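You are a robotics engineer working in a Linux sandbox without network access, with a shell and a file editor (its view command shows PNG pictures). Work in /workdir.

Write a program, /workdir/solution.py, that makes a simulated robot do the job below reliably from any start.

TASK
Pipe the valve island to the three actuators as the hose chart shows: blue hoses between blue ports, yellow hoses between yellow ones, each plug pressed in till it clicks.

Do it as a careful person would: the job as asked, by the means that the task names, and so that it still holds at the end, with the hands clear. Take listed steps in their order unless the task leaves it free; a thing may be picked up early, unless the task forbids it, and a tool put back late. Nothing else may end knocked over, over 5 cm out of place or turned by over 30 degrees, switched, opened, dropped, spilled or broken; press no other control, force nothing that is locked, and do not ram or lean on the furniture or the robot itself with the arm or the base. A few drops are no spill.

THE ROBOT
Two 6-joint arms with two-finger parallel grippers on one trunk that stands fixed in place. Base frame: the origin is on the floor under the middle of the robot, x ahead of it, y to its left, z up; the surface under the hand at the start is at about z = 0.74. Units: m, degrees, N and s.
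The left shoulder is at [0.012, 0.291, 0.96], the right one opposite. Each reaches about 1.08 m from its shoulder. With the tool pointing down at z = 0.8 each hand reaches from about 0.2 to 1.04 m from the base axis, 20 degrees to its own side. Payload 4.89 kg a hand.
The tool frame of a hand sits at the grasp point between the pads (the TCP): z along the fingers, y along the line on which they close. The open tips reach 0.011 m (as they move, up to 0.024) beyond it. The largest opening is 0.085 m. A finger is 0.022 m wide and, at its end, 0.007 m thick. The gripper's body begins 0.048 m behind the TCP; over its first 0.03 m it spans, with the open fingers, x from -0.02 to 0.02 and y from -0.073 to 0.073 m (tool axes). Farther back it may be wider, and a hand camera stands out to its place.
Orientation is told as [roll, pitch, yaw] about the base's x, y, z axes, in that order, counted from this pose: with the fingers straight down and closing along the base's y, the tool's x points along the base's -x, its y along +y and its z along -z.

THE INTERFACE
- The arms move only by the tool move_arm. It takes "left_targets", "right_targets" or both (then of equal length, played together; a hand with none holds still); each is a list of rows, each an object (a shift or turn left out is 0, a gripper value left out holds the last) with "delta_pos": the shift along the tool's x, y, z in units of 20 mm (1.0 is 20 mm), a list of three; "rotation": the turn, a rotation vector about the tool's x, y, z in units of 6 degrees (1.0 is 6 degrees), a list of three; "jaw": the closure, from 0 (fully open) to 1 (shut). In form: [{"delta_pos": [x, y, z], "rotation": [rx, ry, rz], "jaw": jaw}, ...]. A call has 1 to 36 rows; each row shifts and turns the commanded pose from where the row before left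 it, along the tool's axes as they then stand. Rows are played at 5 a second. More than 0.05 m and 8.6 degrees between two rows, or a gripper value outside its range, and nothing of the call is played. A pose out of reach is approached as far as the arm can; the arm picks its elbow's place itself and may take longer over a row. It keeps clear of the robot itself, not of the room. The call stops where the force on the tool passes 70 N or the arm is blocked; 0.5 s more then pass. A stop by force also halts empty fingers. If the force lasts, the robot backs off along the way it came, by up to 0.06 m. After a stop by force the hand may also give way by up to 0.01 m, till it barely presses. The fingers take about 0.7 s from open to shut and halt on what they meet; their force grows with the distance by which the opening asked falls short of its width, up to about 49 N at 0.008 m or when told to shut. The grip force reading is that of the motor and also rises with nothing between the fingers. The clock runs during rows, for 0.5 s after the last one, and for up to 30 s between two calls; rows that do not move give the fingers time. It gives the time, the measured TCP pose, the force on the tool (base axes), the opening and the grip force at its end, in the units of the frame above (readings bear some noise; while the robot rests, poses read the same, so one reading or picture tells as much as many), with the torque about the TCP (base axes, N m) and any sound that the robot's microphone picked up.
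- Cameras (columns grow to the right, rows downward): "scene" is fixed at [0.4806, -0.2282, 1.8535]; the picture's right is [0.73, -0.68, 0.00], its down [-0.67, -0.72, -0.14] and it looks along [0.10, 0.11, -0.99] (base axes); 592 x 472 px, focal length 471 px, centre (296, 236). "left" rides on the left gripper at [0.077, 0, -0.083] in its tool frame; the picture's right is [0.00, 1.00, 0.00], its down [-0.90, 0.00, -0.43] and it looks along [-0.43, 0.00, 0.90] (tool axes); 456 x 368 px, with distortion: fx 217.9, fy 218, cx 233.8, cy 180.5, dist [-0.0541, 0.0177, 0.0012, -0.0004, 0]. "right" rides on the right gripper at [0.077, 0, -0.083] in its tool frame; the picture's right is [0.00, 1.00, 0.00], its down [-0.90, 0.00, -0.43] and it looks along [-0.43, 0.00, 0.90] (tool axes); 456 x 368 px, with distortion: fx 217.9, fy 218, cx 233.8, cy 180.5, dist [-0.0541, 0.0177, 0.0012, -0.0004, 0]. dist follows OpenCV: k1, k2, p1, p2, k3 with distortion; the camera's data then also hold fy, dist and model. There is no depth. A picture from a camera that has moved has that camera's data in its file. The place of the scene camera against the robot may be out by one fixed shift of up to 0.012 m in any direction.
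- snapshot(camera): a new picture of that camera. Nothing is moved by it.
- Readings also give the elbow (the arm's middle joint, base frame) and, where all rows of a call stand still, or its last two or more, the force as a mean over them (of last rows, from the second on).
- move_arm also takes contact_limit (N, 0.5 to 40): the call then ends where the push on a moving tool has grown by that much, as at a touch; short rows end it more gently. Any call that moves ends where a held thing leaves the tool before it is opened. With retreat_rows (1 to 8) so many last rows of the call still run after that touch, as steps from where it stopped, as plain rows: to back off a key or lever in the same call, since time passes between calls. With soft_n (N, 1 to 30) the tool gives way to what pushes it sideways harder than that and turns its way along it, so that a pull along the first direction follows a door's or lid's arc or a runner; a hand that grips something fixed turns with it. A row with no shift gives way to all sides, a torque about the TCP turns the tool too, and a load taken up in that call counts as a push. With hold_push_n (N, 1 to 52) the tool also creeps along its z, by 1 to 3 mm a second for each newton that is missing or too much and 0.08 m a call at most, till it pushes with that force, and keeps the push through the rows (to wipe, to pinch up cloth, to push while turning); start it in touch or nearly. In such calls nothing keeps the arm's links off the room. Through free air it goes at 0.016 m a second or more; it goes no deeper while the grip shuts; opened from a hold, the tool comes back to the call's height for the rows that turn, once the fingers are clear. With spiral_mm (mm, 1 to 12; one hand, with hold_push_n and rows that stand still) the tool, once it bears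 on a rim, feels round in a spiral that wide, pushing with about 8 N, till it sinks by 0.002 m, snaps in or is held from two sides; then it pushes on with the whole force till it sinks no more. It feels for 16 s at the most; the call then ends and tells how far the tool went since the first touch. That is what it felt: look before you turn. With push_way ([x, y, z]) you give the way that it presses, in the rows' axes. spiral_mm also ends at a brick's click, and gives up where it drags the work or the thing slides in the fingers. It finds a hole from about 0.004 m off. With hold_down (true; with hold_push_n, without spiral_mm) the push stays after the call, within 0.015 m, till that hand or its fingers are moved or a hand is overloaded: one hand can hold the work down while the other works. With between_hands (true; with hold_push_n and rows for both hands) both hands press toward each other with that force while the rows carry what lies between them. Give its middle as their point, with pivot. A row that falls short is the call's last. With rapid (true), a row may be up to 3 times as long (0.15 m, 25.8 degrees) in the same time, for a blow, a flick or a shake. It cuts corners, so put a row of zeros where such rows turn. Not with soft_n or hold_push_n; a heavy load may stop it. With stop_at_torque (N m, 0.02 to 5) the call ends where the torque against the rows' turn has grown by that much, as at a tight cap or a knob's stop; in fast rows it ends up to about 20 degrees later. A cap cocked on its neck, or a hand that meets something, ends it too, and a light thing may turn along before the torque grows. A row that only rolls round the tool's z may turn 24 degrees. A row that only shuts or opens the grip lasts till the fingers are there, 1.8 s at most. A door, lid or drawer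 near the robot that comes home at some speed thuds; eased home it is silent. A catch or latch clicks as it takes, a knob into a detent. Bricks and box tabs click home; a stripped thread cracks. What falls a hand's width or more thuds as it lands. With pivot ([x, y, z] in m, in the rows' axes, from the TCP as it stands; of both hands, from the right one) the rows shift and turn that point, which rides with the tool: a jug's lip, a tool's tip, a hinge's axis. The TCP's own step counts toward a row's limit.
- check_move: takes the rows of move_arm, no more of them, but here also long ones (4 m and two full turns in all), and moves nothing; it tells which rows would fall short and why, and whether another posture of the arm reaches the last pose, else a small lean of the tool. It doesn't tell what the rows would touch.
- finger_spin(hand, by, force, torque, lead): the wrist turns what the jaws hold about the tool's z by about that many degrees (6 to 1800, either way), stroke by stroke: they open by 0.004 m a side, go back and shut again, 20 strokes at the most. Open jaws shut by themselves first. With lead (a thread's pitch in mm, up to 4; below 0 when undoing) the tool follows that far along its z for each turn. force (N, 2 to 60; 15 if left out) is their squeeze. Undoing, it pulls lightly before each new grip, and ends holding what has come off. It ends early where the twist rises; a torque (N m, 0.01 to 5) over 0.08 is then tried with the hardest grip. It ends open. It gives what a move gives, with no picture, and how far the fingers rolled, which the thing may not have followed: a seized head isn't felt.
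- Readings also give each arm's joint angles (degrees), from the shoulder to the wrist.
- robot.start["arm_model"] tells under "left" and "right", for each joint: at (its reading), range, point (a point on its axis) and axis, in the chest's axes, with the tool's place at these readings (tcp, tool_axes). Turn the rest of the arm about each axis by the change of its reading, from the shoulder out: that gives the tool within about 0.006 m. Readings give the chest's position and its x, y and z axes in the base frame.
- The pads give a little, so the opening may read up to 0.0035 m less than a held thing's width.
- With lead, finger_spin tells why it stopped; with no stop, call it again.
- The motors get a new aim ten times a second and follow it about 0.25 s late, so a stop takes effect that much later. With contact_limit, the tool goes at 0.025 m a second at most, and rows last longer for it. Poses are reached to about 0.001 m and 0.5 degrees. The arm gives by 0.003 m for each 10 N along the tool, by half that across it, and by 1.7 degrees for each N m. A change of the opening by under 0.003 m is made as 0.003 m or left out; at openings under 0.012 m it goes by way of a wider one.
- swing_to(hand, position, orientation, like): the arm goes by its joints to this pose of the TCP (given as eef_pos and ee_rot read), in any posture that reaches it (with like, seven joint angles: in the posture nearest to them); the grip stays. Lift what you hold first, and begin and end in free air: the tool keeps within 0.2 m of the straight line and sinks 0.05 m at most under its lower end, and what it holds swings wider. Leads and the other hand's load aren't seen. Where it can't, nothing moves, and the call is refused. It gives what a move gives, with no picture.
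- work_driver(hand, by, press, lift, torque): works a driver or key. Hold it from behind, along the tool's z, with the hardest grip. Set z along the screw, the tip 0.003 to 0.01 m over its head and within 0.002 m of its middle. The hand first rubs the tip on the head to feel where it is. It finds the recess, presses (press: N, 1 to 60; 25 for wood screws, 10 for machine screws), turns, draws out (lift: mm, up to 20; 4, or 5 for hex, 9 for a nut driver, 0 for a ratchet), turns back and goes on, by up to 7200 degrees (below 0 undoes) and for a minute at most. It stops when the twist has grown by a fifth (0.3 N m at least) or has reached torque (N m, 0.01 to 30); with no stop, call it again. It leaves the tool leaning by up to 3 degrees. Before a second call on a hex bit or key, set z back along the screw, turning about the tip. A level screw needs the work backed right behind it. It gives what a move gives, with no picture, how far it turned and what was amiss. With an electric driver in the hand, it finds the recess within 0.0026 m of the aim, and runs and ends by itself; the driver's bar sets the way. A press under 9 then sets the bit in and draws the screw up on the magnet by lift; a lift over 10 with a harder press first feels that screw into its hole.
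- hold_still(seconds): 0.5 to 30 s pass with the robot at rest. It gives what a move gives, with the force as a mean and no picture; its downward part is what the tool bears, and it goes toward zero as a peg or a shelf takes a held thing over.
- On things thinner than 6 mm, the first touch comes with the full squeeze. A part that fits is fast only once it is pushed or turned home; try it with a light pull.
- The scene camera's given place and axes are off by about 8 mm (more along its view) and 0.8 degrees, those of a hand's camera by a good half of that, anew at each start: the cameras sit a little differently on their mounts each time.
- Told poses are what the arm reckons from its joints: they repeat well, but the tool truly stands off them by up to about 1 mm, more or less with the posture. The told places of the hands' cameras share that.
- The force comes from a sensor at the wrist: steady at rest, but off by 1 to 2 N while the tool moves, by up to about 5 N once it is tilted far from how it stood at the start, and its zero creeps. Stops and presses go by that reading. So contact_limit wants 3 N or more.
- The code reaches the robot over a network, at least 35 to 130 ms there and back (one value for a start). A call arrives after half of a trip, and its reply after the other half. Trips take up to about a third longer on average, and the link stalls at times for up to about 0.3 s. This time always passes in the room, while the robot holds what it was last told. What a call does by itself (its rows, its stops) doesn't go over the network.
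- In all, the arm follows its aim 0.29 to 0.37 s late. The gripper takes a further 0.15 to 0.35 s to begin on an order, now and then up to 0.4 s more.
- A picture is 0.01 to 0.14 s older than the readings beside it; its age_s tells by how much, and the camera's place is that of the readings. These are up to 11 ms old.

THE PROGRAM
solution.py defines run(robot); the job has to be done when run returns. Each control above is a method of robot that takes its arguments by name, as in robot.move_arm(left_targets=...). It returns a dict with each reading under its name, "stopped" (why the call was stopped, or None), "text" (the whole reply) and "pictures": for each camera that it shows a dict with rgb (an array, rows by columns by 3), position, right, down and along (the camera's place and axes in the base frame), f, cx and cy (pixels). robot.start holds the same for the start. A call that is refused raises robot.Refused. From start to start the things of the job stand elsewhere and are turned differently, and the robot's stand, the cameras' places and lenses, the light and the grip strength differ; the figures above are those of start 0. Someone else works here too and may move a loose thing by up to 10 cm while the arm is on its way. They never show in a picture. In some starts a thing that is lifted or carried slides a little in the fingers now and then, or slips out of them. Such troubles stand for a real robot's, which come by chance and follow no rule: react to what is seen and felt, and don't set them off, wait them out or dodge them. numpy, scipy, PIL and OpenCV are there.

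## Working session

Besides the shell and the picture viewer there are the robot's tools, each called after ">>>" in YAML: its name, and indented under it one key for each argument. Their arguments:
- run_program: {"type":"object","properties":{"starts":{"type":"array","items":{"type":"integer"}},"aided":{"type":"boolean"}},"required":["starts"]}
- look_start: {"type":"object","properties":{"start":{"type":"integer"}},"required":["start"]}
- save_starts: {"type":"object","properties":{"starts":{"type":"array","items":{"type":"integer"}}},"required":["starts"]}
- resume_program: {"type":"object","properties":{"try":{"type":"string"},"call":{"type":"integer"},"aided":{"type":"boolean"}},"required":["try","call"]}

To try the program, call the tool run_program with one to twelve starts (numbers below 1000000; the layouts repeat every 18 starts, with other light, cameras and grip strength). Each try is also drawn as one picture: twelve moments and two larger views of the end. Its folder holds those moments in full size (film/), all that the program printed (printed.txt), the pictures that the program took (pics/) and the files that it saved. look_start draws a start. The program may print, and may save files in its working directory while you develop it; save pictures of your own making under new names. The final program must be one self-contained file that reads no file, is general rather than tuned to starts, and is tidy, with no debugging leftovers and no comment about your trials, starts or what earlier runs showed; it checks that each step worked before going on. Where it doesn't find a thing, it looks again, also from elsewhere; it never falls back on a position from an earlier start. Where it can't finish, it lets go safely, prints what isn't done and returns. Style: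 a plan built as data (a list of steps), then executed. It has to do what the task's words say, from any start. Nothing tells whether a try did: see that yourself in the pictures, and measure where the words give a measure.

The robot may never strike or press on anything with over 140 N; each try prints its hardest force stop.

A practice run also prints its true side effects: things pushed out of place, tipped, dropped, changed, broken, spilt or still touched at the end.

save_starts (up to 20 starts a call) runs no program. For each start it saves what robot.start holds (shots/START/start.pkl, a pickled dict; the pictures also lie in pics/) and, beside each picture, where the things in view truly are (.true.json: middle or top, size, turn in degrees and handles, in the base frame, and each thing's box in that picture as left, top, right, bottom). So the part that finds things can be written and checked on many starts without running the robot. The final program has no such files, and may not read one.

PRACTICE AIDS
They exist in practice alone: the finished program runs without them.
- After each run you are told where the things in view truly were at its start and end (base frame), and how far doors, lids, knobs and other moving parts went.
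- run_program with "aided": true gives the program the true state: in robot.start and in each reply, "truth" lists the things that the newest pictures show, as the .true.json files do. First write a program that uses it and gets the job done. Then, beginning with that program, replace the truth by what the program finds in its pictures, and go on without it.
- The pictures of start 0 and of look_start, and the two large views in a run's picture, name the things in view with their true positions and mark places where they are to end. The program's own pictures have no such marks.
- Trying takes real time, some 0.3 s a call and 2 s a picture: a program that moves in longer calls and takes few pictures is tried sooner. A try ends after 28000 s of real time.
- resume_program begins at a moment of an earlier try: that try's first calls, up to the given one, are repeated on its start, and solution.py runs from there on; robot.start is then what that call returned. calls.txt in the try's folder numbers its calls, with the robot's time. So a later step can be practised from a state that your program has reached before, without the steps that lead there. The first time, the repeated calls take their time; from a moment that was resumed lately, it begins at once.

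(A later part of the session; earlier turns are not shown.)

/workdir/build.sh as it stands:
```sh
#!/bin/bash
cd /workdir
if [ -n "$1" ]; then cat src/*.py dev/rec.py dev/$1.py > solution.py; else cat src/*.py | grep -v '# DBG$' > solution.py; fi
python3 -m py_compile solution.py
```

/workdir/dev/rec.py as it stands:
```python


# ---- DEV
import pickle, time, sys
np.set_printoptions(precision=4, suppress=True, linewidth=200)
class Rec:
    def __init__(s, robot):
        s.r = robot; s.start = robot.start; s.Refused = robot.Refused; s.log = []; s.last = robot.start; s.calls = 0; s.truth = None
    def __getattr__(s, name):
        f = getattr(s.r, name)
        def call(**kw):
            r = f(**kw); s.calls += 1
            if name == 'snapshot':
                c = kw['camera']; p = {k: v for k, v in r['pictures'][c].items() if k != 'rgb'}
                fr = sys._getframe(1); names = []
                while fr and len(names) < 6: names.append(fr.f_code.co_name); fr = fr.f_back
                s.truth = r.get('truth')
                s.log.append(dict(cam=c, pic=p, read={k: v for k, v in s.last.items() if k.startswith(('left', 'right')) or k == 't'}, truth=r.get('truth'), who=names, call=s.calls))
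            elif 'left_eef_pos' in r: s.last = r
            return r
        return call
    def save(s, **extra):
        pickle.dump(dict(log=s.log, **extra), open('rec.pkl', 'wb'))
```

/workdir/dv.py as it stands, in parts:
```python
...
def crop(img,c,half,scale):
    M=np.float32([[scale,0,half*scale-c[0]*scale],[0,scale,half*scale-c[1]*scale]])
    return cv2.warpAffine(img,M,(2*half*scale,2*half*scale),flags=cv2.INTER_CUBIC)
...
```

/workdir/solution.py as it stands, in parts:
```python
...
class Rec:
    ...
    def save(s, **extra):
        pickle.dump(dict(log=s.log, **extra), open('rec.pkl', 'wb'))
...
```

>>> resume_program:
  try: "031_start305"
  call: 427

```text
start 305: the program ran to its end; ended at 750 s after 96 calls; force stops 0; side effects: none; picture: runs/034_start305/film.png
truly, at the start (base frame, m): blue air hose middle [0.62, 0.102, 0.744]; blue hose plug middle [0.62, -0.086, 0.747], turned -179.0 degrees; blue hose plug middle [0.611, 0.29, 0.747], turned 1.0 degrees; blue air hose middle [0.652, 0.164, 0.744]; blue hose plug middle [0.663, -0.024, 0.747], turned -175.0 degrees; blue hose plug middle [0.632, 0.351, 0.747], turned 5.0 degrees; blue air hose middle [0.727, 0.182, 0.744]; blue hose plug middle [0.723, -0.006, 0.747], turned -180.0 degrees; blue hose plug middle [0.722, 0.37, 0.747], turned 0.0 degrees; yellow air hose middle [0.627, -0.368, 0.744]; yellow hose plug middle [0.608, -0.181, 0.747], turned 4.0 degrees; yellow hose plug middle [0.637, -0.556, 0.747], turned -176.0 degrees; yellow air hose middle [0.7, -0.254, 0.744]; yellow hose plug middle [0.728, -0.068, 0.747], turned -10.0 degrees; yellow hose plug middle [0.663, -0.438, 0.747], turned 170.0 degrees; yellow air hose middle [0.776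, -0.318, 0.745]
truly, at the end (base frame, m): blue air hose middle [0.844, -0.158, 0.908]; blue hose plug middle [0.88, -0.252, 0.834], turned -133.0 degrees; blue hose plug middle [0.788, -0.082, 0.806], turned 109.0 degrees; blue air hose middle [0.84, -0.033, 0.917]; blue hose plug middle [0.88, -0.082, 0.834], turned -132.0 degrees; blue hose plug middle [0.788, -0.008, 0.806], turned 110.0 degrees; blue air hose middle [0.84, -0.039, 0.892]; blue hose plug middle [0.788, -0.156, 0.806], turned 160.0 degrees; blue hose plug middle [0.88, 0.087, 0.834], turned 41.0 degrees; yellow air hose middle [0.842, -0.062, 0.914]; yellow hose plug middle [0.788, -0.044, 0.806], turned 80.0 degrees; yellow hose plug middle [0.88, -0.118, 0.834], turned 177.0 degrees; yellow air hose middle [0.84, -0.076, 0.892]; yellow hose plug middle [0.88, 0.051, 0.834], turned 12.0 degrees; yellow hose plug middle [0.788, -0.192, 0.806], turned 136.0 degrees; yellow air hose middle [0.844, -0.192, 0.908]
result: True
```

```bash
cd /workdir && cat runs/034_start305/log.txt | cut -c1-250
```

```text
yellow hose of valve 2 624.1 13
 pick right 50 [ 0.867 -0.521] 339
 hang right 0 [5. 3. 1.] [-0.04 -0.04  1.  ] 57
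 grip l 14.0 fwd 0.7 up -0.5 2deg m0.97 grip r 16.0 fwd 1.0 up 1.2 1deg m0.98 hover l 1.5 0.05 hover r -0.5 -0.03 [1.6 2.8] in l [0.2 0.8] 
 [1.6 1.6] [2.9 5.3] in r [2.2 0.4] 
 15~16N/7.4 25~27N/9.5 snap 26~24N/9.6 l
 depth 11.8 20~16N/5.5 29~21N/11.4 snap 23~23N/12.5 r
 depth 16.3result: True
```

```bash
cd /workdir && ./build.sh && mkdir -p bak/035 && cp src/* bak/035/ && awk 'length>120' solution.py; grep -c DBG solution.py; python3 -m pyflakes solution.py 2>&1 | head
```

```text
0
python3.13: No module named pyflakes
```

>>> run_program:
  starts: [309,310,311,312,313,314,315,316,317,318,319,320]

```text
start 309: the program ran to its end; ended at 749 s after 521 calls; force stops 0; side effects: none; picture: runs/035_start309/film.png
truly, at the start (base frame, m): blue air hose middle [0.578, 0.109, 0.744]; blue hose plug middle [0.581, -0.079, 0.747], turned -178.0 degrees; blue hose plug middle [0.566, 0.297, 0.747], turned 2.0 degrees; blue air hose middle [0.626, 0.063, 0.744]; blue hose plug middle [0.62, -0.125, 0.747], turned 180.0 degrees; blue hose plug middle [0.621, 0.251, 0.747], turned 0.0 degrees; blue air hose middle [0.755, 0.065, 0.747]; blue hose plug middle [0.776, -0.122, 0.747], turned 2.0 degrees; blue hose plug middle [0.735, 0.253, 0.747], turned 165.0 degrees; yellow air hose middle [0.578, -0.349, 0.744]; yellow hose plug middle [0.575, -0.161, 0.747], turned 0.0 degrees; yellow hose plug middle [0.573, -0.537, 0.747], turned 180.0 degrees; yellow air hose middle [0.644, -0.308, 0.744]; yellow hose plug middle [0.665, -0.122, 0.747], turned -8.0 degrees; yellow hose plug middle [0.613, -0.494, 0.747], turned 172.0 degrees; yellow air hose middle [0.775, -0.265, 0.747]
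truly, at the end (base frame, m): blue air hose middle [0.789, -0.081, 0.916]; blue hose plug middle [0.83, -0.132, 0.834], turned -132.0 degrees; blue hose plug middle [0.738, -0.058, 0.806], turned 137.0 degrees; blue air hose middle [0.79, -0.089, 0.892]; blue hose plug middle [0.738, -0.206, 0.806], turned 159.0 degrees; blue hose plug middle [0.83, 0.038, 0.834], turned 43.0 degrees; blue air hose middle [0.787, -0.21, 0.909]; blue hose plug middle [0.83, -0.302, 0.834], turned -12.0 degrees; blue hose plug middle [0.738, -0.132, 0.806], turned 20.0 degrees; yellow air hose middle [0.793, -0.112, 0.914]; yellow hose plug middle [0.738, -0.094, 0.806], turned 80.0 degrees; yellow hose plug middle [0.83, -0.168, 0.834], turned 179.0 degrees; yellow air hose middle [0.789, -0.126, 0.893]; yellow hose plug middle [0.83, 0.001, 0.834], turned 12.0 degrees; yellow hose plug middle [0.738, -0.242, 0.806], turned 148.0 degrees; yellow air hose middle [0.792, -0.246, 0.908]
blue hose of valve 2: a plug sits badly in the fingers
yellow hose of valve 2: a plug sits badly in the fingers
done: all plugs were heard to snap home

start 310: the program ran to its end; ended at 722 s after 523 calls; force stops 0; side effects: none; picture: runs/035_start310/film.png
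truly, at the start (base frame, m): blue air hose middle [0.53, 0.172, 0.744]; blue hose plug middle [0.534, -0.016, 0.747], turned -177.0 degrees; blue hose plug middle [0.517, 0.36, 0.747], turned 2.0 degrees; blue air hose middle [0.627, 0.251, 0.744]; blue hose plug middle [0.649, 0.064, 0.747], turned -172.0 degrees; blue hose plug middle [0.596, 0.437, 0.747], turned 8.0 degrees; blue air hose middle [0.734, 0.139, 0.744]; blue hose plug middle [0.732, -0.049, 0.747], turned -179.0 degrees; blue hose plug middle [0.725, 0.327, 0.747], turned 1.0 degrees; yellow air hose middle [0.659, -0.191, 0.747]; yellow hose plug middle [0.594, -0.015, 0.747], turned 19.0 degrees; yellow hose plug middle [0.721, -0.369, 0.747], turned -158.0 degrees; yellow air hose middle [0.613, -0.299, 0.744]; yellow hose plug middle [0.558, -0.119, 0.747], turned 16.0 degrees; yellow hose plug middle [0.661, -0.481, 0.747], turned -163.0 degrees; yellow air hose middle [0.649, -0.23, 0.746]
truly, at the end (base frame, m): blue air hose middle [0.74, 0.013, 0.917]; blue hose plug middle [0.78, -0.032, 0.834], turned -132.0 degrees; blue hose plug middle [0.688, 0.042, 0.806], turned 82.0 degrees; blue air hose middle [0.739, 0.011, 0.892]; blue hose plug middle [0.688, -0.106, 0.806], turned 160.0 degrees; blue hose plug middle [0.78, 0.138, 0.834], turned 12.0 degrees; blue air hose middle [0.746, -0.106, 0.907]; blue hose plug middle [0.78, -0.202, 0.834], turned -132.0 degrees; blue hose plug middle [0.688, -0.032, 0.806], turned 81.0 degrees; yellow air hose middle [0.746, -0.144, 0.907]; yellow hose plug middle [0.688, -0.068, 0.806], turned 20.0 degrees; yellow hose plug middle [0.78, -0.238, 0.834], turned -132.0 degrees; yellow air hose middle [0.738, -0.025, 0.893]; yellow hose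 plug middle [0.78, 0.101, 0.834], turned 11.0 degrees; yellow hose plug middle [0.688, -0.142, 0.806], turned 161.0 degrees; yellow air hose middle [0.738, -0.014, 0.915]
blue hose of valve 2: a plug sits badly in the fingers
yellow hose of valve 2: a plug sits badly in the fingers
done: all plugs were heard to snap home

start 311: the program ran to its end; ended at 683 s after 472 calls; force stops 0; side effects: none; picture: runs/035_start311/film.png
truly, at the start (base frame, m): blue air hose middle [0.513, 0.051, 0.744]; blue hose plug middle [0.507, -0.138, 0.747], turned 180.0 degrees; blue hose plug middle [0.509, 0.238, 0.747], turned 0.0 degrees; blue air hose middle [0.608, 0.095, 0.744]; blue hose plug middle [0.602, -0.093, 0.747], turned 180.0 degrees; blue hose plug middle [0.604, 0.283, 0.747], turned 0.0 degrees; blue air hose middle [0.649, 0.034, 0.744]; blue hose plug middle [0.637, -0.153, 0.747], turned 178.0 degrees; blue hose plug middle [0.652, 0.222, 0.747], turned -2.0 degrees; yellow air hose middle [0.52, -0.448, 0.744]; yellow hose plug middle [0.518, -0.26, 0.747], turned -1.0 degrees; yellow hose plug middle [0.512, -0.636, 0.747], turned 179.0 degrees; yellow air hose middle [0.628, -0.485, 0.744]; yellow hose plug middle [0.556, -0.314, 0.747], turned 27.0 degrees; yellow hose plug middle [0.662, -0.668, 0.747], turned -174.0 degrees; yellow air hose middle [0.619, -0.405, 0.747]
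truly, at the end (base frame, m): blue air hose middle [0.742, -0.26, 0.909]; blue hose plug middle [0.78, -0.352, 0.834], turned -133.0 degrees; blue hose plug middle [0.688, -0.182, 0.806], turned 92.0 degrees; blue air hose middle [0.74, -0.135, 0.917]; blue hose plug middle [0.78, -0.182, 0.834], turned -132.0 degrees; blue hose plug middle [0.688, -0.108, 0.806], turned 82.0 degrees; blue air hose middle [0.74, -0.138, 0.892]; blue hose plug middle [0.688, -0.256, 0.806], turned 160.0 degrees; blue hose plug middle [0.78, -0.012, 0.834], turned 71.0 degrees; yellow air hose middle [0.742, -0.292, 0.908]; yellow hose plug middle [0.688, -0.218, 0.806], turned 80.0 degrees; yellow hose plug middle [0.78, -0.388, 0.834], turned -162.0 degrees; yellow air hose middle [0.74, -0.175, 0.892]; yellow hose plug middle [0.78, -0.048, 0.834], turned 11.0 degrees; yellow hose plug middle [0.688, -0.292, 0.806], turned 148.0 degrees; yellow air hose middle [0.734, -0.164, 0.916]
done: all plugs were heard to snap home

start 312: the program ran to its end; ended at 666 s after 454 calls; force stops 0; side effects: none; picture: runs/035_start312/film.png
truly, at the start (base frame, m): blue air hose middle [0.58, 0.178, 0.744]; blue hose plug middle [0.58, -0.01, 0.747], turned -179.0 degrees; blue hose plug middle [0.571, 0.366, 0.747], turned 1.0 degrees; blue air hose middle [0.627, 0.18, 0.744]; blue hose plug middle [0.621, -0.008, 0.747], turned 180.0 degrees; blue hose plug middle [0.623, 0.368, 0.747], turned 0.0 degrees; blue air hose middle [0.693, 0.172, 0.744]; blue hose plug middle [0.689, -0.016, 0.747], turned -180.0 degrees; blue hose plug middle [0.688, 0.36, 0.747], turned 0.0 degrees; yellow air hose middle [0.561, -0.289, 0.744]; yellow hose plug middle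 [0.558, -0.101, 0.747], turned 0.0 degrees; yellow hose plug middle [0.555, -0.477, 0.747], turned 180.0 degrees; yellow air hose middle [0.621, -0.298, 0.744]; yellow hose plug middle [0.623, -0.11, 0.747], turned -2.0 degrees; yellow hose plug middle [0.611, -0.486, 0.747], turned 178.0 degrees; yellow air hose middle [0.729, -0.282, 0.744]
truly, at the end (base frame, m): blue air hose middle [0.792, -0.11, 0.909]; blue hose plug middle [0.83, -0.202, 0.834], turned -132.0 degrees; blue hose plug middle [0.738, -0.032, 0.806], turned 93.0 degrees; blue air hose middle [0.79, 0.013, 0.917]; blue hose plug middle [0.83, -0.032, 0.834], turned -132.0 degrees; blue hose plug middle [0.738, 0.042, 0.806], turned 82.0 degrees; blue air hose middle [0.791, 0.011, 0.892]; blue hose plug middle [0.738, -0.106, 0.806], turned 160.0 degrees; blue hose plug middle [0.83, 0.138, 0.834], turned 70.0 degrees; yellow air hose middle [0.788, -0.142, 0.909]; yellow hose plug middle [0.738, -0.068, 0.806], turned 81.0 degrees; yellow hose plug middle [0.83, -0.238, 0.834], turned -133.0 degrees; yellow air hose middle [0.791, -0.013, 0.914]; yellow hose plug middle [0.738, 0.006, 0.806], turned 80.0 degrees; yellow hose plug middle [0.83, -0.068, 0.834], turned -169.0 degrees; yellow air hose middle [0.79, -0.026, 0.892]
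done: all plugs were heard to snap home

start 313: the program ran to its end; ended at 751 s after 508 calls; force stops 0; side effects: none; picture: runs/035_start313/film.png
truly, at the start (base frame, m): blue air hose middle [0.535, 0.112, 0.744]; blue hose plug middle [0.526, -0.076, 0.747], turned 179.0 degrees; blue hose plug middle [0.534, 0.3, 0.747], turned -1.0 degrees; blue air hose middle [0.625, 0.107, 0.744]; blue hose plug middle [0.573, -0.074, 0.747], turned 165.0 degrees; blue hose plug middle [0.668, 0.29, 0.747], turned -15.0 degrees; blue air hose middle [0.662, 0.188, 0.744]; blue hose plug middle [0.612, 0.007, 0.747], turned 165.0 degrees; blue hose plug middle [0.701, 0.372, 0.747], turned -14.0 degrees; yellow air hose middle [0.611, -0.361, 0.745]; yellow hose plug middle [0.566, -0.179, 0.747], turned -169.0 degrees; yellow hose plug middle [0.681, -0.534, 0.748], turned 22.0 degrees; yellow air hose middle [0.592, -0.324, 0.747]; yellow hose plug middle [0.579, -0.138, 0.747], turned 6.0 degrees; yellow hose plug middle [0.574, -0.511, 0.747], turned 172.0 degrees; yellow air hose middle [0.626, -0.296, 0.746]
truly, at the end (base frame, m): blue air hose middle [0.741, -0.16, 0.909]; blue hose plug middle [0.78, -0.252, 0.834], turned -132.0 degrees; blue hose plug middle [0.688, -0.082, 0.806], turned 80.0 degrees; blue air hose middle [0.739, -0.036, 0.917]; blue hose plug middle [0.78, -0.082, 0.834], turned -132.0 degrees; blue hose plug middle [0.688, -0.008, 0.806], turned 81.0 degrees; blue air hose middle [0.736, -0.038, 0.893]; blue hose plug middle [0.688, -0.156, 0.806], turned 160.0 degrees; blue hose plug middle [0.78, 0.088, 0.834], turned 12.0 degrees; yellow air hose middle [0.733, -0.073, 0.892]; yellow hose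 plug middle [0.78, 0.052, 0.834], turned -168.0 degrees; yellow hose plug middle [0.688, -0.192, 0.806], turned -33.0 degrees; yellow air hose middle [0.739, -0.063, 0.915]; yellow hose plug middle [0.688, -0.044, 0.806], turned 80.0 degrees; yellow hose plug middle [0.78, -0.118, 0.834], turned -164.0 degrees; yellow air hose middle [0.739, -0.192, 0.909]
yellow hose of valve 1: the plug was not caught
done: all plugs were heard to snap home

start 314: the program ran to its end; ended at 683 s after 476 calls; force stops 0; side effects: none; picture: runs/035_start314/film.png
truly, at the start (base frame, m): blue air hose middle [0.541, 0.204, 0.744]; blue hose plug middle [0.537, 0.016, 0.747], turned -180.0 degrees; blue hose plug middle [0.535, 0.392, 0.747], turned 0.0 degrees; blue air hose middle [0.624, 0.279, 0.747]; blue hose plug middle [0.566, 0.1, 0.747], turned 165.0 degrees; blue hose plug middle [0.668, 0.462, 0.747], turned -15.0 degrees; blue air hose middle [0.593, 0.224, 0.744]; blue hose plug middle [0.578, 0.036, 0.747], turned 176.0 degrees; blue hose plug middle [0.6, 0.412, 0.747], turned -5.0 degrees; yellow air hose middle [0.539, -0.27, 0.744]; yellow hose plug middle [0.535, -0.082, 0.747], turned 0.0 degrees; yellow hose plug middle [0.535, -0.458, 0.747], turned 180.0 degrees; yellow air hose middle [0.58, -0.234, 0.744]; yellow hose plug middle [0.576, -0.046, 0.747], turned 0.0 degrees; yellow hose plug middle [0.576, -0.422, 0.747], turned 180.0 degrees; yellow air hose middle [0.646, -0.273, 0.744]
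truly, at the end (base frame, m): blue air hose middle [0.742, -0.06, 0.909]; blue hose plug middle [0.78, -0.152, 0.834], turned -132.0 degrees; blue hose plug middle [0.688, 0.018, 0.806], turned 81.0 degrees; blue air hose middle [0.74, 0.061, 0.892]; blue hose plug middle [0.688, -0.056, 0.806], turned 159.0 degrees; blue hose plug middle [0.78, 0.188, 0.834], turned 38.0 degrees; blue air hose middle [0.741, 0.065, 0.917]; blue hose plug middle [0.78, 0.018, 0.834], turned -133.0 degrees; blue hose plug middle [0.688, 0.092, 0.806], turned 94.0 degrees; yellow air hose middle [0.744, -0.093, 0.908]; yellow hose plug middle [0.688, -0.018, 0.806], turned 80.0 degrees; yellow hose plug middle [0.78, -0.188, 0.834], turned 169.0 degrees; yellow air hose middle [0.741, 0.038, 0.914]; yellow hose plug middle [0.688, 0.056, 0.806], turned 80.0 degrees; yellow hose plug middle [0.78, -0.018, 0.834], turned -170.0 degrees; yellow air hose middle [0.74, 0.024, 0.892]
done: all plugs were heard to snap home

start 315: the program ran to its end; ended at 667 s after 465 calls; force stops 0; side effects: none; picture: runs/035_start315/film.png
truly, at the start (base frame, m): blue air hose middle [0.629, 0.212, 0.744]; blue hose plug middle [0.628, 0.024, 0.747], turned -179.0 degrees; blue hose plug middle [0.621, 0.4, 0.747], turned 1.0 degrees; blue air hose middle [0.68, 0.254, 0.744]; blue hose plug middle [0.676, 0.066, 0.747], turned -180.0 degrees; blue hose plug middle [0.673, 0.442, 0.747], turned 0.0 degrees; blue air hose middle [0.748, 0.229, 0.744]; blue hose plug middle [0.728, 0.042, 0.747], turned 175.0 degrees; blue hose plug middle [0.759, 0.417, 0.747], turned -5.0 degrees; yellow air hose middle [0.63, -0.241, 0.744]; yellow hose plug middle [0.631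, -0.053, 0.747], turned -2.0 degrees; yellow hose plug middle [0.62, -0.428, 0.747], turned 178.0 degrees; yellow air hose middle [0.677, -0.188, 0.744]; yellow hose plug middle [0.674, 0.0, 0.747], turned 0.0 degrees; yellow hose plug middle [0.672, -0.376, 0.747], turned 180.0 degrees; yellow air hose middle [0.754, -0.262, 0.744]
truly, at the end (base frame, m): blue air hose middle [0.842, -0.06, 0.909]; blue hose plug middle [0.88, -0.152, 0.834], turned -132.0 degrees; blue hose plug middle [0.788, 0.018, 0.806], turned 94.0 degrees; blue air hose middle [0.84, 0.064, 0.917]; blue hose plug middle [0.88, 0.018, 0.834], turned -132.0 degrees; blue hose plug middle [0.788, 0.092, 0.806], turned 89.0 degrees; blue air hose middle [0.839, 0.061, 0.892]; blue hose plug middle [0.788, -0.056, 0.806], turned 159.0 degrees; blue hose plug middle [0.88, 0.188, 0.834], turned 32.0 degrees; yellow air hose middle [0.842, -0.092, 0.908]; yellow hose plug middle [0.788, -0.018, 0.806], turned 79.0 degrees; yellow hose plug middle [0.88, -0.188, 0.834], turned -164.0 degrees; yellow air hose middle [0.834, 0.036, 0.916]; yellow hose plug middle [0.788, 0.056, 0.806], turned 80.0 degrees; yellow hose plug middle [0.88, -0.018, 0.834], turned -133.0 degrees; yellow air hose middle [0.84, 0.024, 0.892]
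done: all plugs were heard to snap home

start 316: the program ran to its end; ended at 675 s after 493 calls; force stops 0; side effects: none; picture: runs/035_start316/film.png
truly, at the start (base frame, m): blue air hose middle [0.524, 0.135, 0.744]; blue hose plug middle [0.516, -0.053, 0.747], turned 179.0 degrees; blue hose plug middle [0.522, 0.323, 0.747], turned -1.0 degrees; blue air hose middle [0.573, 0.106, 0.744]; blue hose plug middle [0.556, -0.082, 0.747], turned 176.0 degrees; blue hose plug middle [0.581, 0.294, 0.747], turned -4.0 degrees; blue air hose middle [0.621, 0.108, 0.744]; blue hose plug middle [0.604, -0.079, 0.747], turned 176.0 degrees; blue hose plug middle [0.629, 0.296, 0.747], turned -4.0 degrees; yellow air hose middle [0.513, -0.35, 0.744]; yellow hose plug middle [0.511, -0.162, 0.747], turned -1.0 degrees; yellow hose plug middle [0.506, -0.538, 0.747], turned 179.0 degrees; yellow air hose middle [0.574, -0.337, 0.744]; yellow hose plug middle [0.581, -0.149, 0.747], turned -3.0 degrees; yellow hose plug middle [0.559, -0.524, 0.747], turned 177.0 degrees; yellow air hose middle [0.726, -0.225, 0.744]
truly, at the end (base frame, m): blue air hose middle [0.742, -0.16, 0.909]; blue hose plug middle [0.78, -0.252, 0.834], turned -132.0 degrees; blue hose plug middle [0.688, -0.082, 0.806], turned 81.0 degrees; blue air hose middle [0.74, -0.036, 0.917]; blue hose plug middle [0.78, -0.082, 0.834], turned -131.0 degrees; blue hose plug middle [0.688, -0.008, 0.806], turned 81.0 degrees; blue air hose middle [0.74, -0.039, 0.893]; blue hose plug middle [0.688, -0.156, 0.807], turned 158.0 degrees; blue hose plug middle [0.78, 0.088, 0.834], turned 13.0 degrees; yellow air hose middle [0.735, -0.064, 0.916]; yellow hose plug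 middle [0.688, -0.044, 0.806], turned 80.0 degrees; yellow hose plug middle [0.78, -0.118, 0.834], turned -133.0 degrees; yellow air hose middle [0.739, -0.075, 0.893]; yellow hose plug middle [0.78, 0.051, 0.834], turned 11.0 degrees; yellow hose plug middle [0.688, -0.192, 0.806], turned 162.0 degrees; yellow air hose middle [0.743, -0.192, 0.908]
yellow hose of valve 2: a plug sits badly in the fingers
done: all plugs were heard to snap home

start 317: the program ran to its end; ended at 670 s after 464 calls; force stops 0; side effects: none; picture: runs/035_start317/film.png
truly, at the start (base frame, m): blue air hose middle [0.524, 0.177, 0.744]; blue hose plug middle [0.527, -0.011, 0.747], turned -178.0 degrees; blue hose plug middle [0.513, 0.365, 0.747], turned 2.0 degrees; blue air hose middle [0.577, 0.159, 0.744]; blue hose plug middle [0.572, -0.029, 0.747], turned 180.0 degrees; blue hose plug middle [0.573, 0.347, 0.747], turned 0.0 degrees; blue air hose middle [0.613, 0.223, 0.744]; blue hose plug middle [0.636, 0.036, 0.747], turned -172.0 degrees; blue hose plug middle [0.582, 0.408, 0.747], turned 8.0 degrees; yellow air hose middle [0.522, -0.328, 0.744]; yellow hose plug middle [0.524, -0.14, 0.747], turned -2.0 degrees; yellow hose plug middle [0.511, -0.515, 0.747], turned 178.0 degrees; yellow air hose middle [0.57, -0.313, 0.744]; yellow hose plug middle [0.567, -0.125, 0.747], turned 0.0 degrees; yellow hose plug middle [0.564, -0.501, 0.747], turned 180.0 degrees; yellow air hose middle [0.616, -0.295, 0.744]
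truly, at the end (base frame, m): blue air hose middle [0.742, -0.108, 0.909]; blue hose plug middle [0.78, -0.202, 0.834], turned -132.0 degrees; blue hose plug middle [0.688, -0.032, 0.806], turned 107.0 degrees; blue air hose middle [0.74, 0.015, 0.917]; blue hose plug middle [0.78, -0.032, 0.834], turned -131.0 degrees; blue hose plug middle [0.688, 0.042, 0.806], turned 98.0 degrees; blue air hose middle [0.74, 0.011, 0.892]; blue hose plug middle [0.688, -0.106, 0.806], turned 159.0 degrees; blue hose plug middle [0.78, 0.138, 0.834], turned 29.0 degrees; yellow air hose middle [0.744, -0.142, 0.908]; yellow hose plug middle [0.688, -0.068, 0.806], turned 80.0 degrees; yellow hose plug middle [0.78, -0.238, 0.834], turned 170.0 degrees; yellow air hose middle [0.74, -0.013, 0.915]; yellow hose plug middle [0.688, 0.006, 0.806], turned 79.0 degrees; yellow hose plug middle [0.78, -0.068, 0.834], turned -164.0 degrees; yellow air hose middle [0.739, -0.025, 0.893]
done: all plugs were heard to snap home

start 318: the program ran to its end; ended at 719 s after 493 calls; force stops 0; side effects: none; picture: runs/035_start318/film.png
truly, at the start (base frame, m): blue air hose middle [0.532, 0.081, 0.744]; blue hose plug middle [0.524, -0.107, 0.747], turned 179.0 degrees; blue hose plug middle [0.532, 0.269, 0.747], turned -1.0 degrees; blue air hose middle [0.583, 0.078, 0.744]; blue hose plug middle [0.577, -0.11, 0.747], turned 180.0 degrees; blue hose plug middle [0.578, 0.266, 0.747], turned 0.0 degrees; blue air hose middle [0.646, 0.08, 0.744]; blue hose plug middle [0.631, -0.108, 0.747], turned 177.0 degrees; blue hose plug middle [0.651, 0.268, 0.747], turned -3.0 degrees; yellow air hose middle [0.56, -0.5, 0.744]; yellow hose plug middle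 [0.518, -0.317, 0.747], turned 11.0 degrees; yellow hose plug middle [0.592, -0.685, 0.747], turned -169.0 degrees; yellow air hose middle [0.625, -0.365, 0.744]; yellow hose plug middle [0.597, -0.179, 0.747], turned 7.0 degrees; yellow hose plug middle [0.644, -0.552, 0.747], turned -173.0 degrees; yellow air hose middle [0.651, -0.125, 0.747]
truly, at the end (base frame, m): blue air hose middle [0.743, -0.26, 0.909]; blue hose plug middle [0.78, -0.352, 0.834], turned -132.0 degrees; blue hose plug middle [0.688, -0.182, 0.806], turned 84.0 degrees; blue air hose middle [0.739, -0.137, 0.917]; blue hose plug middle [0.78, -0.182, 0.834], turned -132.0 degrees; blue hose plug middle [0.688, -0.108, 0.806], turned 81.0 degrees; blue air hose middle [0.742, -0.138, 0.892]; blue hose plug middle [0.688, -0.256, 0.806], turned 160.0 degrees; blue hose plug middle [0.78, -0.012, 0.834], turned 69.0 degrees; yellow air hose middle [0.739, -0.163, 0.915]; yellow hose plug middle [0.688, -0.144, 0.806], turned 80.0 degrees; yellow hose plug middle [0.78, -0.218, 0.834], turned -161.0 degrees; yellow air hose middle [0.74, -0.175, 0.892]; yellow hose plug middle [0.78, -0.048, 0.834], turned 12.0 degrees; yellow hose plug middle [0.688, -0.292, 0.806], turned 162.0 degrees; yellow air hose middle [0.743, -0.292, 0.908]
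yellow hose of valve 2: a plug sits badly in the fingers
done: all plugs were heard to snap home

start 319: the program ran to its end; ended at 683 s after 480 calls; force stops 0; side effects: none; picture: runs/035_start319/film.png
truly, at the start (base frame, m): blue air hose middle [0.578, 0.088, 0.744]; blue hose plug middle [0.565, -0.1, 0.747], turned 178.0 degrees; blue hose plug middle [0.581, 0.276, 0.747], turned -2.0 degrees; blue air hose middle [0.679, 0.122, 0.744]; blue hose plug middle [0.605, -0.051, 0.747], turned 158.0 degrees; blue hose plug middle [0.738, 0.3, 0.747], turned -18.0 degrees; blue air hose middle [0.681, 0.168, 0.749]; blue hose plug middle [0.699, -0.019, 0.747], turned -84.0 degrees; blue hose plug middle [0.664, 0.356, 0.747], turned -174.0 degrees; yellow air hose middle [0.576, -0.371, 0.744]; yellow hose plug middle [0.584, -0.183, 0.747], turned -4.0 degrees; yellow hose plug middle [0.558, -0.558, 0.747], turned 176.0 degrees; yellow air hose middle [0.625, -0.319, 0.744]; yellow hose plug middle [0.621, -0.131, 0.747], turned 0.0 degrees; yellow hose plug middle [0.621, -0.507, 0.747], turned -180.0 degrees; yellow air hose middle [0.706, -0.343, 0.744]
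truly, at the end (base frame, m): blue air hose middle [0.791, -0.21, 0.909]; blue hose plug middle [0.83, -0.302, 0.834], turned -132.0 degrees; blue hose plug middle [0.738, -0.132, 0.806], turned 82.0 degrees; blue air hose middle [0.79, -0.089, 0.892]; blue hose plug middle [0.738, -0.206, 0.806], turned 160.0 degrees; blue hose plug middle [0.83, 0.038, 0.834], turned 39.0 degrees; blue air hose middle [0.785, -0.093, 0.917]; blue hose plug middle [0.83, -0.132, 0.834], turned 108.0 degrees; blue hose plug middle [0.738, -0.058, 0.806], turned -159.0 degrees; yellow air hose middle [0.794, -0.243, 0.908]; yellow hose plug middle [0.738, -0.168, 0.806], turned 80.0 degrees; yellow hose plug middle [0.83, -0.338, 0.834], turned 170.0 degrees; yellow air hose middle [0.784, -0.115, 0.916]; yellow hose plug middle [0.738, -0.094, 0.806], turned 79.0 degrees; yellow hose plug middle [0.83, -0.168, 0.834], turned -133.0 degrees; yellow air hose middle [0.789, -0.125, 0.893]
done: all plugs were heard to snap home

start 320: the program ran to its end; ended at 811 s after 562 calls; force stops 0; side effects: none; picture: runs/035_start320/film.png
truly, at the start (base frame, m): blue air hose middle [0.537, 0.165, 0.744]; blue hose plug middle [0.526, -0.023, 0.747], turned 178.0 degrees; blue hose plug middle [0.539, 0.353, 0.747], turned -2.0 degrees; blue air hose middle [0.581, 0.134, 0.744]; blue hose plug middle [0.576, -0.054, 0.747], turned 180.0 degrees; blue hose plug middle [0.576, 0.322, 0.747], turned 0.0 degrees; blue air hose middle [0.727, 0.112, 0.744]; blue hose plug middle [0.726, -0.076, 0.747], turned -179.0 degrees; blue hose plug middle [0.719, 0.3, 0.747], turned 1.0 degrees; yellow air hose middle [0.525, -0.358, 0.744]; yellow hose plug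 middle [0.527, -0.17, 0.747], turned -2.0 degrees; yellow hose plug middle [0.513, -0.546, 0.747], turned 178.0 degrees; yellow air hose middle [0.554, -0.271, 0.744]; yellow hose plug middle [0.525, -0.085, 0.747], turned 8.0 degrees; yellow hose plug middle [0.573, -0.458, 0.747], turned -173.0 degrees; yellow air hose middle [0.681, -0.328, 0.746]
truly, at the end (base frame, m): blue air hose middle [0.739, -0.03, 0.916]; blue hose plug middle [0.78, -0.082, 0.834], turned -132.0 degrees; blue hose plug middle [0.688, -0.008, 0.806], turned 138.0 degrees; blue air hose middle [0.742, -0.039, 0.891]; blue hose plug middle [0.688, -0.156, 0.806], turned 160.0 degrees; blue hose plug middle [0.78, 0.088, 0.834], turned 70.0 degrees; blue air hose middle [0.746, -0.156, 0.907]; blue hose plug middle [0.78, -0.252, 0.834], turned -132.0 degrees; blue hose plug middle [0.688, -0.082, 0.806], turned 80.0 degrees; yellow air hose middle [0.739, -0.193, 0.909]; yellow hose plug middle [0.688, -0.118, 0.806], turned 79.0 degrees; yellow hose plug middle [0.78, -0.288, 0.834], turned -133.0 degrees; yellow air hose middle [0.744, -0.063, 0.914]; yellow hose plug middle [0.688, -0.044, 0.806], turned 79.0 degrees; yellow hose plug middle [0.78, -0.118, 0.834], turned 171.0 degrees; yellow air hose middle [0.738, -0.074, 0.892]
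blue hose of valve 3: a move was stopped: stopped in row 9 (left hand): the held thing left the tool; the commanded pose is now the measured one
blue hose of valve 2: a plug sits badly in the fingers
yellow hose of valve 2: a plug sits badly in the fingers
yellow hose of valve 2: a plug has slid out of the fingers
done: all plugs were heard to snap home
```

```bash
cd /workdir && ls runs/035_start309/film; cmp solution.py runs/035_start320/solution.py && echo same; python3 - <<'EOF'
from PIL import Image, ImageDraw
import glob, numpy as np
M=Image.new('RGB',(4*380,3*330))
for i,s in enumerate(range(309,321)):
    fs=sorted(glob.glob(f'runs/035_start{s}/film/*.png'))
    f=[x for x in fs if 'end' not in x and 'large' not in x][-1]
    im=Image.open(f).convert('RGB'); a=np.array(im).astype(int)
    # centre on the yellow hoses/plugs nearest to the picture's middle
    m=(a[...,0]>170)&(a[...,1]>140)&(a[...,2]<70)
    m[:int(.18*len(a))]=0; m[:,:int(.25*a.shape[1])]=0; m[:,int(.75*a.shape[1]):]=0
    ys,xs=np.nonzero(m); cx,cy=np.median(xs),np.median(ys); w=a.shape[1]*0.21; h=w*330/380
    c=im.crop((int(cx-w),int(cy-h),int(cx+w),int(cy+h))).resize((380,330),Image.BICUBIC)
    ImageDraw.Draw(c).text((4,4),f'{s} {f.split("/")[-1]}',fill=(255,0,0))
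    M.paste(c,((i%4)*380,(i//4)*330))
M.save('v/ends.png')
EOF
```

```text
00_0s.png
01_36s.png
02_62s.png
03_102s.png
04_132s.png
05_192s.png
06_239s.png
07_337s.png
08_415s.png
09_569s.png
10_668s.png
11_749s.png
same
```

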